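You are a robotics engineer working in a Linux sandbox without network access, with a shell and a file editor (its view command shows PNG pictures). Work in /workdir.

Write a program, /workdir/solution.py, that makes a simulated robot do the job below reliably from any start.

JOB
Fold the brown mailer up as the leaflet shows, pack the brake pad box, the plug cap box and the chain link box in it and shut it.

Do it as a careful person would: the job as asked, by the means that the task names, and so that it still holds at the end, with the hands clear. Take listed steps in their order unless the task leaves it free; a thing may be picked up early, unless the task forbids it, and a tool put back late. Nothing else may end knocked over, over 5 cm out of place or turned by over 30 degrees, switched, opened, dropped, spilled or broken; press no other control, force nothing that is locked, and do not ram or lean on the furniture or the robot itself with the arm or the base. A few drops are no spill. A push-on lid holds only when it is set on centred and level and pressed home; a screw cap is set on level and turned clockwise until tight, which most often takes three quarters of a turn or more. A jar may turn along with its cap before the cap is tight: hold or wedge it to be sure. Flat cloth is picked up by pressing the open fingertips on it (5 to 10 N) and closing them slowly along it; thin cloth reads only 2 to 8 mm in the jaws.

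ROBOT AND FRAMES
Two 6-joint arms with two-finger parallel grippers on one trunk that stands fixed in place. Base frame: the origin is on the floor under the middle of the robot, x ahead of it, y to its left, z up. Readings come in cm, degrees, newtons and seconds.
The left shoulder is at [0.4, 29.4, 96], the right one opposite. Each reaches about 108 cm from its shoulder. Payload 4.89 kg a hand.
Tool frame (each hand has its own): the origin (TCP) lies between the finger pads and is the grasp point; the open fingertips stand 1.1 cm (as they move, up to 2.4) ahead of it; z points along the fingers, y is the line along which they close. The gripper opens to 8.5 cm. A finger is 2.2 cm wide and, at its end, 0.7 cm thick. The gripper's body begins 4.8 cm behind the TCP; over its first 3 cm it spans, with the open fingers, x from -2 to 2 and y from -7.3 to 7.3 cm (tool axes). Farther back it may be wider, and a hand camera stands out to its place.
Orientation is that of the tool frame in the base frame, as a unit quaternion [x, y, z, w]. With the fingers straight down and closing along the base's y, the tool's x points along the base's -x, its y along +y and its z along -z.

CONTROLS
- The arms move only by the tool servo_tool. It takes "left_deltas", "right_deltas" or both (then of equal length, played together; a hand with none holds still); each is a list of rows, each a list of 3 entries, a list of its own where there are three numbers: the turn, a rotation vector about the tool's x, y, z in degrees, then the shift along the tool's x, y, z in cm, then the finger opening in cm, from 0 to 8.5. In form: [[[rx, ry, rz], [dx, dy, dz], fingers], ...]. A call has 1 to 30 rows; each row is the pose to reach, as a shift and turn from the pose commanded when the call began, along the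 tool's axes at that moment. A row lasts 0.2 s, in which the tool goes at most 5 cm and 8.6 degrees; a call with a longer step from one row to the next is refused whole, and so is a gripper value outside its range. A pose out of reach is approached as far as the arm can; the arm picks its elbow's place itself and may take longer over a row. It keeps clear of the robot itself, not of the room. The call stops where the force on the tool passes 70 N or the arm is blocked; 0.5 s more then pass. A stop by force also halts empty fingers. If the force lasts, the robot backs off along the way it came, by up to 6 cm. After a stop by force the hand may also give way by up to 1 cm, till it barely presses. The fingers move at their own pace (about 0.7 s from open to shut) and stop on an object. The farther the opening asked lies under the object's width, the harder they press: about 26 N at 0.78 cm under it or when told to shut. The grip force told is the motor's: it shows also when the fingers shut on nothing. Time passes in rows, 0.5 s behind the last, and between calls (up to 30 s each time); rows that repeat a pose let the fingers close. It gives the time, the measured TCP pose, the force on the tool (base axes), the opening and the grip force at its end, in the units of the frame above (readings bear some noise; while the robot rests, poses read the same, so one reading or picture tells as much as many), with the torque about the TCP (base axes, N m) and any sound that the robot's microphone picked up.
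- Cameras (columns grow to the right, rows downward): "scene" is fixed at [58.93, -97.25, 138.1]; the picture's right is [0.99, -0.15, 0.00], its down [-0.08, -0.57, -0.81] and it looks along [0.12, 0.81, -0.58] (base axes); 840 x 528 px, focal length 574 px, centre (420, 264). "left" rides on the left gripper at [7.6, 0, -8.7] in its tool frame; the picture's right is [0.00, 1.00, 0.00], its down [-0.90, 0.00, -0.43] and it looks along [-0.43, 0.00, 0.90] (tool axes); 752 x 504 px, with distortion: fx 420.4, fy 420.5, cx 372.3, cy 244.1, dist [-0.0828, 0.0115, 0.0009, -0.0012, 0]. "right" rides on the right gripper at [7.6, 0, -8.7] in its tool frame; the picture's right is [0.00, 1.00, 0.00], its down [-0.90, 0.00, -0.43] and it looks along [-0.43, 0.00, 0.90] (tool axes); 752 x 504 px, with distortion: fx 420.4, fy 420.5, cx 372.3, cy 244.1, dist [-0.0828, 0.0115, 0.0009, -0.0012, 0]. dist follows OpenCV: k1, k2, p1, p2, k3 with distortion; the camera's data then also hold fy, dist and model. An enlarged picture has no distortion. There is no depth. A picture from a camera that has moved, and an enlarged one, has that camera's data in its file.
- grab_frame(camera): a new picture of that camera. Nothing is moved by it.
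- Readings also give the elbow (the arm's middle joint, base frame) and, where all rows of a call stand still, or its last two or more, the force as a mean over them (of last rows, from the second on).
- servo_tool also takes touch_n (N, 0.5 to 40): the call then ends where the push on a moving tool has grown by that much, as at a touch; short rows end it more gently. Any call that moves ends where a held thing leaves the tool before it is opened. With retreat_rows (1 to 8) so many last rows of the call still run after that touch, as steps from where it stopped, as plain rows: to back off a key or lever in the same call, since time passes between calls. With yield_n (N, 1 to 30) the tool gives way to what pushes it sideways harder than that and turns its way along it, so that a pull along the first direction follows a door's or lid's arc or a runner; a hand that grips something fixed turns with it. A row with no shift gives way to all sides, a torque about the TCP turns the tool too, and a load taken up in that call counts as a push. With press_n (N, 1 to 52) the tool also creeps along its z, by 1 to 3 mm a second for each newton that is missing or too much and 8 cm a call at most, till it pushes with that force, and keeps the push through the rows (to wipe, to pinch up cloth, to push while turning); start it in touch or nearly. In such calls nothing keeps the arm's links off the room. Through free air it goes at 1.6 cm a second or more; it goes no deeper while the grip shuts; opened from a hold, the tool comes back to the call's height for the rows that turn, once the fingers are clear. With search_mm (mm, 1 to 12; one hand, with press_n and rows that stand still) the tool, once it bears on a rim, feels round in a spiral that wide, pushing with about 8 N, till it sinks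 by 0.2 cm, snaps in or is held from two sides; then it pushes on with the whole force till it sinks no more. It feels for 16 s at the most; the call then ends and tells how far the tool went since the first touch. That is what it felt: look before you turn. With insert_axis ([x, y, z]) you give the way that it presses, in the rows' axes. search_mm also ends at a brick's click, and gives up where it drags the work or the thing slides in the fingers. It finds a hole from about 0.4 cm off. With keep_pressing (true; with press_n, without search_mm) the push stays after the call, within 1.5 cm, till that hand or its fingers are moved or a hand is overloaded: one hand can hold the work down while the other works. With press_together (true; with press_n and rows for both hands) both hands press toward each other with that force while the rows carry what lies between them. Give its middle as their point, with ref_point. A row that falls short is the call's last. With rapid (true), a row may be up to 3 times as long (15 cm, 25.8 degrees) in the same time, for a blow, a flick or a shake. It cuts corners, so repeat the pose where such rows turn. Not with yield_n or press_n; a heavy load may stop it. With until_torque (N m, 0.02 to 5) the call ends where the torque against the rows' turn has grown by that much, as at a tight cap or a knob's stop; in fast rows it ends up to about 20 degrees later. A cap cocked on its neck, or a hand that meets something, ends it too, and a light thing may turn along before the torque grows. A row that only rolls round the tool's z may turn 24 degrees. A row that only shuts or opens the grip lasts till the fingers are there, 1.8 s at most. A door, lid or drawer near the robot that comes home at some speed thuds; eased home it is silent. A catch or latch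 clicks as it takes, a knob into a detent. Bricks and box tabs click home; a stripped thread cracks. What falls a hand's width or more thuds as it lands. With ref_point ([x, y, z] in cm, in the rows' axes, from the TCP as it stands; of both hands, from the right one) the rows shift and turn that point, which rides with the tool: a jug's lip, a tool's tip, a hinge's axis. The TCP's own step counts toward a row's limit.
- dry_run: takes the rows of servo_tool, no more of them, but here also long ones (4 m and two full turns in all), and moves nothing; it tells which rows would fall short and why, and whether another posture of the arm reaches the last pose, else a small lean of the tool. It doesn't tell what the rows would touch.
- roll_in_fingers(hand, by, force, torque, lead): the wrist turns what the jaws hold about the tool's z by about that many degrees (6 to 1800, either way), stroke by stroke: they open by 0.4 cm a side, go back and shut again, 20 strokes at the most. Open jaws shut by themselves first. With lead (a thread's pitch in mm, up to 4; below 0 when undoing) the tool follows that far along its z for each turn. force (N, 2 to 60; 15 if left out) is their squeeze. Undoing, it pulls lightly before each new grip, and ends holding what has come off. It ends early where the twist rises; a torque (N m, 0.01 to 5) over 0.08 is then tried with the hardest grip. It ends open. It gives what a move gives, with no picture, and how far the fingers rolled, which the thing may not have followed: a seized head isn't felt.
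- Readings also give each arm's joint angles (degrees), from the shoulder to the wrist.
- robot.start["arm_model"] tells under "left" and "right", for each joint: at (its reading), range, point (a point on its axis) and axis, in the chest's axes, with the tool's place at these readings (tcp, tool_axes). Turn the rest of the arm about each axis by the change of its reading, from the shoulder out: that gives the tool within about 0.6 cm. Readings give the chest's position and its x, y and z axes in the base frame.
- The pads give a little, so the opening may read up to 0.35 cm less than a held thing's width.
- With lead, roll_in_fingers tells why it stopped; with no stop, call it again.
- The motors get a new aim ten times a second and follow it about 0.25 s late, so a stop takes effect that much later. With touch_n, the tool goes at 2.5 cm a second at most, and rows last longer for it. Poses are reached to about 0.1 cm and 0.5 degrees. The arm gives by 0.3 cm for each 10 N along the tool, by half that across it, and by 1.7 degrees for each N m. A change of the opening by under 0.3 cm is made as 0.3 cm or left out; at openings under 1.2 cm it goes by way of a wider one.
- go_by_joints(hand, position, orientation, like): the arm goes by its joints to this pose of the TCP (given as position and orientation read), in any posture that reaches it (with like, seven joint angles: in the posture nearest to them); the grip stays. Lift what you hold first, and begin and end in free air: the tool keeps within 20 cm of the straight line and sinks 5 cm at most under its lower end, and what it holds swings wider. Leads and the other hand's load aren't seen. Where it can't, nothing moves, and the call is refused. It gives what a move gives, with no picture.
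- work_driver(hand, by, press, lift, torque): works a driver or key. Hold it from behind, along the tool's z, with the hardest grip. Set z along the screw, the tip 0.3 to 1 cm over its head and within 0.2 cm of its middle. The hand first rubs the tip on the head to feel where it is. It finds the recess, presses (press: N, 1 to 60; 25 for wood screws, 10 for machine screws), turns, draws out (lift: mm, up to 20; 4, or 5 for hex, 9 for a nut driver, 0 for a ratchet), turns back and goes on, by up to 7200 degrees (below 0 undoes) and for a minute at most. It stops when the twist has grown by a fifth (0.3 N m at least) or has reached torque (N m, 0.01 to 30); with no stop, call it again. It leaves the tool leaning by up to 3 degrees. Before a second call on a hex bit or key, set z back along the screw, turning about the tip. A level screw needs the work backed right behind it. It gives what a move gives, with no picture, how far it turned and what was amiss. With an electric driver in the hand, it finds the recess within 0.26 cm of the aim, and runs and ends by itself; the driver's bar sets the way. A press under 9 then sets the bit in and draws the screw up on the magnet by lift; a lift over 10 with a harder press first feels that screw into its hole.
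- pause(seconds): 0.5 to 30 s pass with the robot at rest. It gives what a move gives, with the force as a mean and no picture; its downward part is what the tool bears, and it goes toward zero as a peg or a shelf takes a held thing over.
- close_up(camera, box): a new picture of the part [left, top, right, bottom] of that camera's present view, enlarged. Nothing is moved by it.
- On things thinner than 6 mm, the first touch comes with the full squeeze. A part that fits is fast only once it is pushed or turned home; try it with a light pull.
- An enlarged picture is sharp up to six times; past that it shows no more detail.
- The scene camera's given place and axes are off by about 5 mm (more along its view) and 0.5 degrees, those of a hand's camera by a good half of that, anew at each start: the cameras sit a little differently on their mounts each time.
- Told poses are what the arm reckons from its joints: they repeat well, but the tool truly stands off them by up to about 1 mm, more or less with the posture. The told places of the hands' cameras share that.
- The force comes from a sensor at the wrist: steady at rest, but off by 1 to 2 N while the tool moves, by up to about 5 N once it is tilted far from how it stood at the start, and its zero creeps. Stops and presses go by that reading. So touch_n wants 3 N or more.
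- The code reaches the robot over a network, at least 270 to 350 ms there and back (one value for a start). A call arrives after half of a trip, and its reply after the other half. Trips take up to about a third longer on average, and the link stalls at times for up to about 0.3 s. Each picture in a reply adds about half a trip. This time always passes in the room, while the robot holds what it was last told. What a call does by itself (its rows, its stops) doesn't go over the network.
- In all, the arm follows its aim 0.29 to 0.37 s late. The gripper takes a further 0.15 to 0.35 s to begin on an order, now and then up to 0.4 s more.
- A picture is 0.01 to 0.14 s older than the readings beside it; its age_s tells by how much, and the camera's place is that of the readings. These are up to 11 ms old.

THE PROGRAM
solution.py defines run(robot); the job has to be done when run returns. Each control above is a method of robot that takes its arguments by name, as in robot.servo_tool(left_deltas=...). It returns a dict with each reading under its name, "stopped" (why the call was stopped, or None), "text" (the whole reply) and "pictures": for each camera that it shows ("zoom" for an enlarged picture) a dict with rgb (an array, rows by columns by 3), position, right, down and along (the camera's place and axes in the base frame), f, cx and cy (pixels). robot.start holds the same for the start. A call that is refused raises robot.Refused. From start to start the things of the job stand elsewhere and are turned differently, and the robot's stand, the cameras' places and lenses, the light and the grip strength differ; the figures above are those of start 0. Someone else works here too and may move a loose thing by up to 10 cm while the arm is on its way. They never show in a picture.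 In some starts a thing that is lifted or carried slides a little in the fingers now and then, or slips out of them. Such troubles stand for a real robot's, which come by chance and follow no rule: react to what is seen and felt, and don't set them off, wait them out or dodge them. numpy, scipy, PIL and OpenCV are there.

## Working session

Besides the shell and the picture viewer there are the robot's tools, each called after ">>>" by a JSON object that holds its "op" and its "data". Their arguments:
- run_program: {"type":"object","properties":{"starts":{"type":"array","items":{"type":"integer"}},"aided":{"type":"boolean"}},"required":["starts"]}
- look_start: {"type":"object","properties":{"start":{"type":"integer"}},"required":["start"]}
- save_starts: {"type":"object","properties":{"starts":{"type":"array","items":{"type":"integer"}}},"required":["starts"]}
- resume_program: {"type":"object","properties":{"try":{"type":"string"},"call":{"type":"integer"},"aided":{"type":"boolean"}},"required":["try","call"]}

Start 0 reads:
time_s: 0.0
left_position: [62.62, 2.05, 99.99]
left_orientation: [0.001, 1.0, -0.001, 0.0]
left_wrist_force: [0.0, 0.0, 0.0]
left_ft_torque: [0.0, 0.0, 0.0]
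left_opening: 8.53
left_finger_force: 0.0
left_joint angles: [24.0, 27.9, 0.0, 75.9, 103.9, 89.9, 24.0]
left_elbow: [23.9, 33.18, 133.6]
right_position: [55.05, -47.85, 100.31]
right_orientation: [0.001, 1.0, 0.0, 0.0]
right_wrist_force: [0.0, 0.0, 0.0]
right_ft_torque: [0.0, 0.0, 0.0]
right_opening: 8.53
right_finger_force: 0.0
right_joint angles: [-22.5, 1.3, 0.0, 109.6, 110.8, 90.0, -22.5]
right_elbow: [7.1, -41.71, 138.49]
chest position: [-0.0, 0.01, 96.0]
chest axes: [[1.0, -0.0004, 0.0], [0.0004, 1.0, 0.0], [0.0, 0.0, 1.0]]
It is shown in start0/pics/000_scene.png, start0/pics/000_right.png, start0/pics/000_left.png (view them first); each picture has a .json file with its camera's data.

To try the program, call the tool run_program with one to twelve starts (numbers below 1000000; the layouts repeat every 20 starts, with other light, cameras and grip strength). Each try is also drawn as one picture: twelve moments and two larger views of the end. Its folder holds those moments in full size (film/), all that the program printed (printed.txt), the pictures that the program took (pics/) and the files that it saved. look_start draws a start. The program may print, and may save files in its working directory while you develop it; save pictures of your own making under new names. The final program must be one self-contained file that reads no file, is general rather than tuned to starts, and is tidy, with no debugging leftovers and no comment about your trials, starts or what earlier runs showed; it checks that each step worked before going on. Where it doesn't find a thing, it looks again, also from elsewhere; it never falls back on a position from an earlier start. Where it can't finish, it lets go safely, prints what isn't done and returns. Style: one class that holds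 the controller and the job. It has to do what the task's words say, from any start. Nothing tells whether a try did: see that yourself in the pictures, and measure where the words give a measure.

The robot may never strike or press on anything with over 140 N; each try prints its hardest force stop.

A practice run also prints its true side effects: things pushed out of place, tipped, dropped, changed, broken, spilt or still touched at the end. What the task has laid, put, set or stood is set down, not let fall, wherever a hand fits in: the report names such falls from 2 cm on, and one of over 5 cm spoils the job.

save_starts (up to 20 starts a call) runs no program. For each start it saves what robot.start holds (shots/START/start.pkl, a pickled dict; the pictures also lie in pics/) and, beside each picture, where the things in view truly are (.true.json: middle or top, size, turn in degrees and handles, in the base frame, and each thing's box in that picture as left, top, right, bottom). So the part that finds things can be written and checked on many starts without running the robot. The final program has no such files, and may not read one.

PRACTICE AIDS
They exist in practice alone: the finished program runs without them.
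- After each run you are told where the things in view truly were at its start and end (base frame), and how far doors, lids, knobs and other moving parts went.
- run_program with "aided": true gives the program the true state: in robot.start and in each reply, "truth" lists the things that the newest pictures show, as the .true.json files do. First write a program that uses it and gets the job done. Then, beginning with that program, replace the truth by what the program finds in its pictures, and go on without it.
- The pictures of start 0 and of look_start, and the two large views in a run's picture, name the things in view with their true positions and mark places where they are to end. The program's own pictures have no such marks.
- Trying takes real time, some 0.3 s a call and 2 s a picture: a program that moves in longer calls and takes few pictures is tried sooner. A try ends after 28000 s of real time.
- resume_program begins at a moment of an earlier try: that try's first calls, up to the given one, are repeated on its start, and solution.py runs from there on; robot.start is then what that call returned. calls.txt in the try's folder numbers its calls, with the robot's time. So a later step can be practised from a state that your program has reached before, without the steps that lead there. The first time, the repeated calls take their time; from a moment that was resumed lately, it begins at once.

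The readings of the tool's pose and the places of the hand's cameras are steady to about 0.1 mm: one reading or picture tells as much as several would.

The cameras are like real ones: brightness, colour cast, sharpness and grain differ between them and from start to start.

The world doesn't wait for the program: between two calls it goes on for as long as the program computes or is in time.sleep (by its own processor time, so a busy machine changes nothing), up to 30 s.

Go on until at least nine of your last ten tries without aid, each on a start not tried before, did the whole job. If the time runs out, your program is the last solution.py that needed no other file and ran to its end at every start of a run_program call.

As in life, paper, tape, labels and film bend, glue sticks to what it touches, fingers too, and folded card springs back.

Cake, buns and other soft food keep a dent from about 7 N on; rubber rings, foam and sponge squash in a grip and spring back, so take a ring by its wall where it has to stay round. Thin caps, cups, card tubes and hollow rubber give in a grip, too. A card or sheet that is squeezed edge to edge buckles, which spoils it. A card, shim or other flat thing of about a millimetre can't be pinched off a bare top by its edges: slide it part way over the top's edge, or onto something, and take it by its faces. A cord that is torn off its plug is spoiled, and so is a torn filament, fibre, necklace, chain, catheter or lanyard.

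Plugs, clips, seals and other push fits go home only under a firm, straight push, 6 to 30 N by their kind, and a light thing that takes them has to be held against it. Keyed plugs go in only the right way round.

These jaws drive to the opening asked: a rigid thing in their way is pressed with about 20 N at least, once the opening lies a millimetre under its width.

```bash
cd /workdir; ls -laR . | head -50; nproc; free -g; python3 -c "import cv2, scipy, numpy; print(cv2.__version__, scipy.__version__, numpy.__version__)"; pip list 2>/dev/null
```

```text
.:
total 16
drwxr-xr-x  4 agent agent 4096 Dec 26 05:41 .
drwxr-xr-x 22 root  root  4096 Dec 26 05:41 ..
drwxr-xr-x  2 agent agent 4096 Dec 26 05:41 pics
drwxr-xr-x  3 agent agent 4096 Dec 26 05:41 start0

./pics:
total 8
drwxr-xr-x 2 agent agent 4096 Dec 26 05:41 .
drwxr-xr-x 4 agent agent 4096 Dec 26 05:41 ..

./start0:
total 12
drwxr-xr-x 3 agent agent 4096 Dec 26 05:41 .
drwxr-xr-x 4 agent agent 4096 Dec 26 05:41 ..
drwxr-xr-x 2 agent agent 4096 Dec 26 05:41 pics

./start0/pics:
total 1536
drwxr-xr-x 2 agent agent   4096 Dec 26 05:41 .
drwxr-xr-x 3 agent agent   4096 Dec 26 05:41 ..
-rw-r--r-- 1 agent agent    270 Jan  1  1970 000_left.json
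-rw-r--r-- 1 agent agent 520463 Jan  1  1970 000_left.png
-rw-r--r-- 1 agent agent    272 Jan  1  1970 000_right.json
-rw-r--r-- 1 agent agent 386952 Jan  1  1970 000_right.png
-rw-r--r-- 1 agent agent    195 Jan  1  1970 000_scene.json
-rw-r--r-- 1 agent agent 635537 Jan  1  1970 000_scene.png
2
               total        used        free      shared  buff/cache   available
Mem:               3           0           3           0           0           3
Swap:              0           0           0
4.12.0 1.16.1 2.3.5
```

View /workdir/start0/pics/000_scene.png

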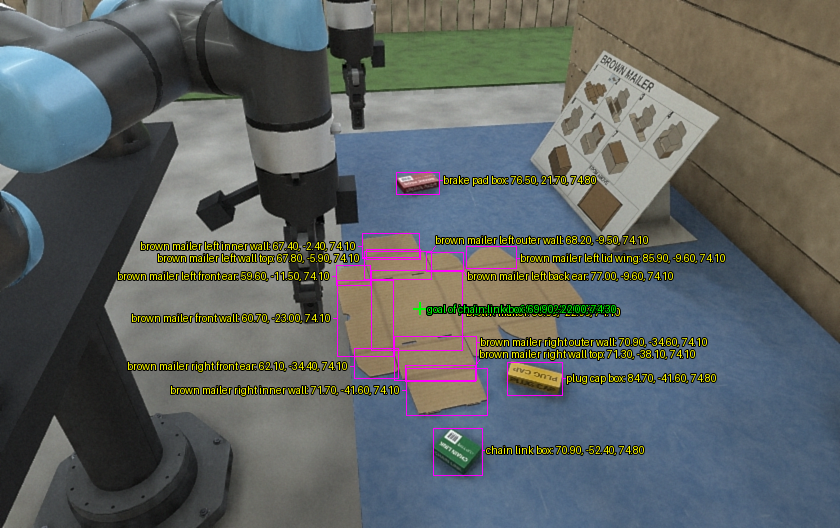

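View /workdir/start0/pics/000_right.png

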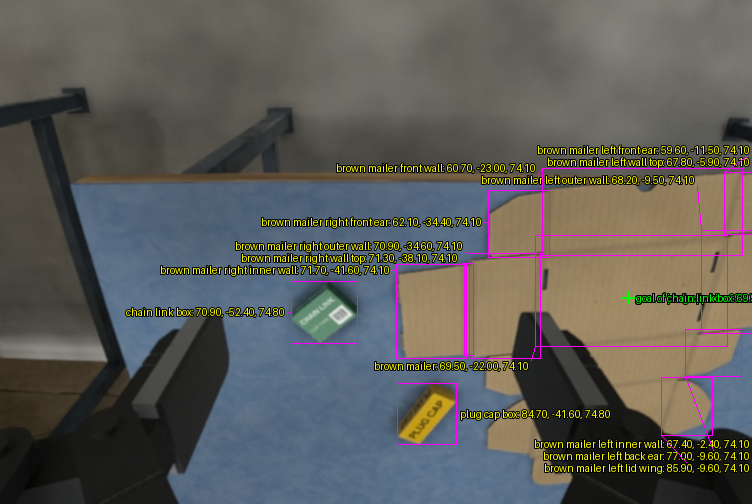

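View /workdir/start0/pics/000_left.png

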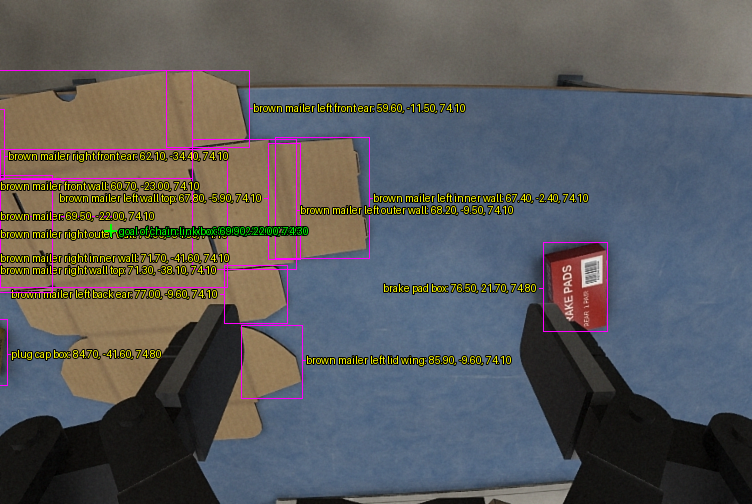

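>>> {"op": "save_starts", "data": {"starts": [0,1,2,3,4,5,6,7,8,9,10,11,12,13,14,15,16,17,18,19]}}

```text
shots/0: start.pkl, pics/000_scene.true.json, pics/000_right.true.json, pics/000_left.true.json
shots/1: start.pkl, pics/000_scene.true.json, pics/000_right.true.json, pics/000_left.true.json
shots/2: start.pkl, pics/000_scene.true.json, pics/000_right.true.json, pics/000_left.true.json
shots/3: start.pkl, pics/000_scene.true.json, pics/000_right.true.json, pics/000_left.true.json
shots/4: start.pkl, pics/000_scene.true.json, pics/000_right.true.json, pics/000_left.true.json
shots/5: start.pkl, pics/000_scene.true.json, pics/000_right.true.json, pics/000_left.true.json
shots/6: start.pkl, pics/000_scene.true.json, pics/000_right.true.json, pics/000_left.true.json
shots/7: start.pkl, pics/000_scene.true.json, pics/000_right.true.json, pics/000_left.true.json
shots/8: start.pkl, pics/000_scene.true.json, pics/000_right.true.json, pics/000_left.true.json
shots/9: start.pkl, pics/000_scene.true.json, pics/000_right.true.json, pics/000_left.true.json
shots/10: start.pkl, pics/000_scene.true.json, pics/000_right.true.json, pics/000_left.true.json
shots/11: start.pkl, pics/000_scene.true.json, pics/000_right.true.json, pics/000_left.true.json
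shots/12: start.pkl, pics/000_scene.true.json, pics/000_right.true.json, pics/000_left.true.json
shots/13: start.pkl, pics/000_scene.true.json, pics/000_right.true.json, pics/000_left.true.json
shots/14: start.pkl, pics/000_scene.true.json, pics/000_right.true.json, pics/000_left.true.json
shots/15: start.pkl, pics/000_scene.true.json, pics/000_right.true.json, pics/000_left.true.json
shots/16: start.pkl, pics/000_scene.true.json, pics/000_right.true.json, pics/000_left.true.json
shots/17: start.pkl, pics/000_scene.true.json, pics/000_right.true.json, pics/000_left.true.json
shots/18: start.pkl, pics/000_scene.true.json, pics/000_right.true.json, pics/000_left.true.json
shots/19: start.pkl, pics/000_scene.true.json, pics/000_right.true.json, pics/000_left.true.json
```

```bash
cd /workdir; cat shots/0/pics/000_scene.true.json; echo; cat shots/0/pics/000_left.true.json; python3 -c "
import pickle
d=pickle.load(open('shots/0/start.pkl','rb'))
for k,v in d.items():
    if k!='pictures': print(k,v)
for k,v in d['pictures'].items(): print(k,{a:(b if a!='rgb' else b.shape) for a,b in v.items()})
"
```

```text
{"time_s": 0.0, "things": [{"name": "brown mailer", "centre": [69.5, -22.0, 74.1], "size": [18.6, 11.3, 0.3], "yaw": -84.0, "tilt": 0, "foot_top_z": [74.0, 74.3], "box": [371, 270, 462, 350]}, {"name": "brake pad box", "centre": [76.5, 21.7, 74.8], "size": [8.8, 5.2, 1.7], "yaw": -166.0, "tilt": 0, "foot_top_z": [74.0, 75.7], "box": [396, 172, 439, 194]}, {"name": "brown mailer inside", "top": [69.9, -22.0, 74.3], "size": [14.2, 8.6], "yaw": -84.0}, {"name": "plug cap box", "centre": [84.7, -41.6, 74.8], "size": [7.6, 2.8, 1.7], "yaw": 152.0, "tilt": 0, "foot_top_z": [74.0, 75.7], "box": [507, 362, 562, 395]}, {"name": "chain link box", "centre": [70.9, -52.4, 74.8], "size":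 [5.0, 4.0, 1.6], "yaw": 132.0, "tilt": 0, "foot_top_z": [74.0, 75.6], "box": [433, 428, 482, 475]}, {"name": "brown mailer left inner wall", "centre": [67.4, -2.4, 74.1], "handles": [[67.1, 0.0, 74.1]], "moves": "turns", "axis": [0.99, 0.11, 0.0], "pivot": [67.8, -5.6, 74.1], "now": 0.0, "shut_open": [90.0, 0.0], "box": [362, 233, 419, 257]}, {"name": "brown mailer left wall top", "centre": [67.8, -5.9, 74.1], "moves": "turns", "axis": [0.99, 0.11, 0.0], "pivot": [67.8, -6.3, 74.1], "now": 0.0, "shut_open": [90.0, 0.0], "box": [366, 249, 420, 259]}, {"name": "brown mailer left outer wall", "centre": [68.2, -9.5, 74.1], "moves": "turns", "axis": [0.99, 0.11, 0.0], "pivot": [68.5, -12.7, 74.1], "now": -0.0, "shut_open": [90.0, 0.0], "box": [364, 251, 431, 279]}, {"name": "brown mailer left front ear", "centre": [59.6, -11.5, 74.1], "handles": [[59.8, -9.6, 74.1]], "moves": "turns", "axis": [0.99, 0.11, 0.0], "pivot": [59.6, -14.1, 74.1], "now": -0.0, "shut_open": [90.0, 0.0], "box": [336, 265, 370, 285]}, {"name": "brown mailer right front ear", "centre": [62.1, -34.4, 74.1], "handles": [[62.7, -36.3, 74.1]], "moves": "turns", "axis": [-0.99, -0.11, 0.0], "pivot": [61.6, -31.9, 74.1], "now": -0.0, "shut_open": [90.0, 0.0], "box": [354, 348, 398, 378]}, {"name": "brown mailer right inner wall", "centre": [71.7, -41.6, 74.1], "handles": [[71.9, -44.0, 74.1]], "moves": "turns", "axis": [-0.99, -0.11, 0.0], "pivot": [71.3, -38.4, 74.1], "now": 0.0, "shut_open": [90.0, 0.0], "box": [406, 368, 487, 415]}, {"name": "brown mailer left back ear", "centre": [77.0, -9.6, 74.1], "handles": [[76.4, -7.8, 74.1]], "moves": "turns", "axis": [0.99, 0.11, 0.0], "pivot": [77.5, -12.1, 74.1], "now": 0.0, "shut_open": [90.0, 0.0], "box": [426, 252, 463, 271]}, {"name": "brown mailer right wall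 top", "centre": [71.3, -38.1, 74.1], "moves": "turns", "axis": [-0.99, -0.11, 0.0], "pivot": [71.2, -37.8, 74.1], "now": 0.0, "shut_open": [90.0, 0.0], "box": [405, 365, 475, 381]}, {"name": "brown mailer right outer wall", "centre": [70.9, -34.6, 74.1], "moves": "turns", "axis": [-0.99, -0.11, 0.0], "pivot": [70.5, -31.3, 74.1], "now": -0.0, "shut_open": [90.0, 0.0], "box": [394, 336, 476, 380]}, {"name": "brown mailer front wall", "centre": [60.7, -23.0, 74.1], "moves": "turns", "axis": [-0.11, 0.99, 0.0], "pivot": [63.9, -22.6, 74.1], "now": 0.0, "shut_open": [90.0, 0.0], "box": [337, 280, 393, 356]}, {"name": "brown mailer left lid wing", "centre": [85.9, -9.6, 74.1], "handles": [[86.8, -7.1, 74.1]], "moves": "turns", "axis": [0.99, 0.11, 0.0], "pivot": [86.0, -12.0, 74.1], "now": 0.0, "shut_open": [90.0, 0.0], "box": [466, 246, 516, 268]}]}
{"time_s": 0.0, "things": [{"name": "brown mailer", "centre": [69.5, -22.0, 74.1], "size": [18.6, 11.3, 0.3], "yaw": -84.0, "tilt": 0, "foot_top_z": [74.0, 74.3], "box": [0, 149, 227, 287]}, {"name": "brake pad box", "centre": [76.5, 21.7, 74.8], "size": [8.8, 5.2, 1.7], "yaw": -166.0, "tilt": 0, "foot_top_z": [74.0, 75.7], "box": [543, 242, 607, 331]}, {"name": "brown mailer inside", "top": [69.9, -22.0, 74.3], "size": [14.2, 8.6], "yaw": -84.0}, {"name": "plug cap box", "centre": [84.7, -41.6, 74.8], "size": [7.6, 2.8, 1.7], "yaw": 152.0, "tilt": 0, "foot_top_z": [74.0, 75.7], "box": [-29, 319, 7, 385]}, {"name": "chain link box", "centre": [70.9, -52.4, 74.8], "size": [5.0, 4.0, 1.6], "yaw": 132.0, "tilt": 0, "foot_top_z": [74.0, 75.6]}, {"name": "brown mailer left inner wall", "centre": [67.4, -2.4, 74.1], "handles": [[67.1, 0.0, 74.1]], "moves": "turns", "axis": [0.99, 0.11, 0.0], "pivot": [67.8, -5.6, 74.1], "now": 0.0, "shut_open":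 [90.0, 0.0], "box": [275, 137, 369, 258]}, {"name": "brown mailer left wall top", "centre": [67.8, -5.9, 74.1], "moves": "turns", "axis": [0.99, 0.11, 0.0], "pivot": [67.8, -6.3, 74.1], "now": 0.0, "shut_open": [90.0, 0.0], "box": [268, 143, 300, 259]}, {"name": "brown mailer left outer wall", "centre": [68.2, -9.5, 74.1], "moves": "turns", "axis": [0.99, 0.11, 0.0], "pivot": [68.5, -12.7, 74.1], "now": -0.0, "shut_open": [90.0, 0.0], "box": [192, 139, 296, 269]}, {"name": "brown mailer left front ear", "centre": [59.6, -11.5, 74.1], "handles": [[59.8, -9.6, 74.1]], "moves": "turns", "axis": [0.99, 0.11, 0.0], "pivot": [59.6, -14.1, 74.1], "now": -0.0, "shut_open": [90.0, 0.0], "box": [166, 70, 249, 147]}, {"name": "brown mailer right front ear", "centre": [62.1, -34.4, 74.1], "handles": [[62.7, -36.3, 74.1]], "moves": "turns", "axis": [-0.99, -0.11, 0.0], "pivot": [61.6, -31.9, 74.1], "now": -0.0, "shut_open": [90.0, 0.0], "box": [-29, 109, 4, 179]}, {"name": "brown mailer right inner wall", "centre": [71.7, -41.6, 74.1], "handles": [[71.9, -44.0, 74.1]], "moves": "turns", "axis": [-0.99, -0.11, 0.0], "pivot": [71.3, -38.4, 74.1], "now": 0.0, "shut_open": [90.0, 0.0], "box": [-30, 252, -9, 290]}, {"name": "brown mailer left back ear", "centre": [77.0, -9.6, 74.1], "handles": [[76.4, -7.8, 74.1]], "moves": "turns", "axis": [0.99, 0.11, 0.0], "pivot": [77.5, -12.1, 74.1], "now": 0.0, "shut_open": [90.0, 0.0], "box": [224, 265, 287, 323]}, {"name": "brown mailer right wall top", "centre": [71.3, -38.1, 74.1], "moves": "turns", "axis": [-0.99, -0.11, 0.0], "pivot": [71.2, -37.8, 74.1], "now": 0.0, "shut_open": [90.0, 0.0], "box": [-30, 240, -4, 288]}, {"name": "brown mailer right outer wall", "centre": [70.9, -34.6, 74.1], "moves": "turns", "axis": [-0.99, -0.11, 0.0], "pivot":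 [70.5, -31.3, 74.1], "now": -0.0, "shut_open": [90.0, 0.0], "box": [-30, 175, 52, 292]}, {"name": "brown mailer front wall", "centre": [60.7, -23.0, 74.1], "moves": "turns", "axis": [-0.11, 0.99, 0.0], "pivot": [63.9, -22.6, 74.1], "now": 0.0, "shut_open": [90.0, 0.0], "box": [-29, 70, 192, 178]}, {"name": "brown mailer left lid wing", "centre": [85.9, -9.6, 74.1], "handles": [[86.8, -7.1, 74.1]], "moves": "turns", "axis": [0.99, 0.11, 0.0], "pivot": [86.0, -12.0, 74.1], "now": 0.0, "shut_open": [90.0, 0.0], "box": [241, 325, 302, 398]}]}stopped None
text time_s: 0.0
left_position: [62.62, 2.05, 99.99]
left_orientation: [0.001, 1.0, -0.001, 0.0]
left_wrist_force: [0.0, 0.0, 0.0]
left_ft_torque: [0.0, 0.0, 0.0]
left_opening: 8.53
left_finger_force: 0.0
left_joint angles: [24.0, 27.9, 0.0, 75.9, 103.9, 89.9, 24.0]
left_elbow: [23.9, 33.18, 133.6]
right_position: [55.05, -47.85, 100.31]
right_orientation: [0.001, 1.0, 0.0, 0.0]
right_wrist_force: [0.0, 0.0, 0.0]
right_ft_torque: [0.0, 0.0, 0.0]
right_opening: 8.53
right_finger_force: 0.0
right_joint angles: [-22.5, 1.3, 0.0, 109.6, 110.8, 90.0, -22.5]
right_elbow: [7.1, -41.71, 138.49]
chest position: [-0.0, 0.01, 96.0]
chest axes: [[1.0, -0.0004, 0.0], [0.0004, 1.0, 0.0], [0.0, 0.0, 1.0]]
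time_s 0.0
left_position [62.62, 2.05, 99.99]
left_orientation [0.001, 1.0, -0.001, 0.0]
left_wrist_force [0.0, 0.0, 0.0]
left_ft_torque [0.0, 0.0, 0.0]
left_opening 8.53
left_finger_force 0.0
left_joint angles [24.0, 27.9, 0.0, 75.9, 103.9, 89.9, 24.0]
left_elbow [23.9, 33.18, 133.6]
right_position [55.05, -47.85, 100.31]
right_orientation [0.001, 1.0, 0.0, 0.0]
right_wrist_force [0.0, 0.0, 0.0]
right_ft_torque [0.0, 0.0, 0.0]
right_opening 8.53
right_finger_force 0.0
right_joint angles [-22.5, 1.3, 0.0, 109.6, 110.8, 90.0, -22.5]
right_elbow [7.1, -41.71, 138.49]
chest position [-0.0, 0.01, 96.0]
chest axes [[1.0, -0.0004, 0.0], [0.0004, 1.0, 0.0], [0.0, 0.0, 1.0]]
arm_model {'left': {'at': [24.02, 27.92, 0.0, 75.91, 103.86, 89.95, 23.96], 'range': [[-170.0, 170.0], [-95.0, 112.0], [0.0, 0.0], [2.0, 164.0], [-66.0, 273.0], [-170.0, 170.0], [-175.0, 175.0]], 'point': [[6.0, 42.0, 0.0], [0.38, 29.4, 0.0], [0.38, 29.4, 0.0], [23.89, 33.26, 37.55], [58.66, 17.76, 28.18], [53.49, 6.16, 28.18], [62.62, 2.08, 18.18]], 'axis': [[0.0, 0.0, -1.0], [0.4071, 0.9134, 0.0], [0.0, 0.0, 0.0], [0.4071, 0.9134, 0.0], [-0.4071, -0.9134, 0.0], [0.9134, -0.4071, 0.0004], [0.0, 0.001, 1.0]], 'slides': [False, False, False, False, False, False, False], 'tcp': [62.62, 2.07, 3.98], 'tool_axes': [[-1.0, 0.0011, 0.0], [0.0011, 1.0, -0.001], [0.0, -0.001, -1.0]]}, 'right': {'at': [-22.49, 1.27, 0.0, 109.61, 110.85, 90.0, -22.47], 'range': [[-170.0, 170.0], [-95.0, 112.0], [0.0, 0.0], [2.0, 164.0], [-66.0, 273.0], [-170.0, 170.0], [-175.0, 175.0]], 'point': [[6.0, -42.0, 0.0], [11.28, -29.25, 0.0], [11.28, -29.25, 0.0], [7.14, -41.71, 42.49], [40.98, -55.73, 28.52], [45.84, -43.99, 28.52], [55.07, -47.82, 18.52]], 'axis': [[0.0, 0.0, 1.0], [0.3826, 0.9239, 0.0], [0.0, 0.0, 0.0], [0.3826, 0.9239, 0.0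], [-0.3826, -0.9239, 0.0], [-0.9239, 0.3826, 0.0004], [-0.0004, 0.0002, -1.0]], 'slides': [False, False, False, False, False, False, False], 'tcp': [55.07, -47.81, 4.31], 'tool_axes': [[-1.0, 0.0005, 0.0004], [0.0005, 1.0, 0.0002], [-0.0004, 0.0002, -1.0]]}}
scene {'position': array([ 58.93, -97.25, 138.1 ]), 'right': array([ 0.9893, -0.1459,  0.    ]), 'down': array([-0.0848, -0.5747, -0.814 ]), 'along': array([ 0.1188,  0.8053, -0.5809]), 'f': 574.1, 'cx': 420.0, 'cy': 264.0, 'age_s': 0.075, 'rgb': (528, 840, 3)}
right {'position': array([ 47.39, -47.77, 108.94]), 'right': array([5.e-04, 1.e+00, 7.e-04]), 'down': array([ 9.021e-01, -7.000e-04,  4.317e-01]), 'along': array([ 4.317e-01,  4.000e-04, -9.021e-01]), 'f': 420.4, 'cx': 372.3, 'cy': 244.1, 'fy': 420.5, 'dist': array([-0.0828,  0.0115,  0.0009, -0.0012,  0.    ]), 'model': 'radial', 'age_s': 0.08, 'rgb': (504, 752, 3)}
left {'position': array([ 54.97,   2.09, 108.62]), 'right': array([ 1.e-03,  1.e+00, -5.e-04]), 'down': array([ 9.019e-01, -7.000e-04,  4.320e-01]), 'along': array([ 4.320e-01, -9.000e-04, -9.019e-01]), 'f': 420.4, 'cx': 372.3, 'cy': 244.1, 'fy': 420.5, 'dist': array([-0.0828,  0.0115,  0.0009, -0.0012,  0.    ]), 'model': 'radial', 'age_s': 0.082, 'rgb': (504, 752, 3)}
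```

```bash
cd /workdir; mkdir -p tmp; python3 -c "
import cv2, numpy as np
for g in range(2):
    ims=[cv2.resize(cv2.imread(f'shots/{i}/pics/000_scene.png'),(630,396),interpolation=cv2.INTER_AREA) for i in range(g*10,g*10+10)]
    for i,im in enumerate(ims): cv2.putText(im,str(g*10+i),(5,25),0,0.8,(0,0,255),2)
    ims+= [ims[0]*0]*2
    cv2.imwrite(f'tmp/m{g}.png',np.vstack([np.hstack(ims[r*3:r*3+3]) for r in range(4)]))
"
```

```text
(no output)
```

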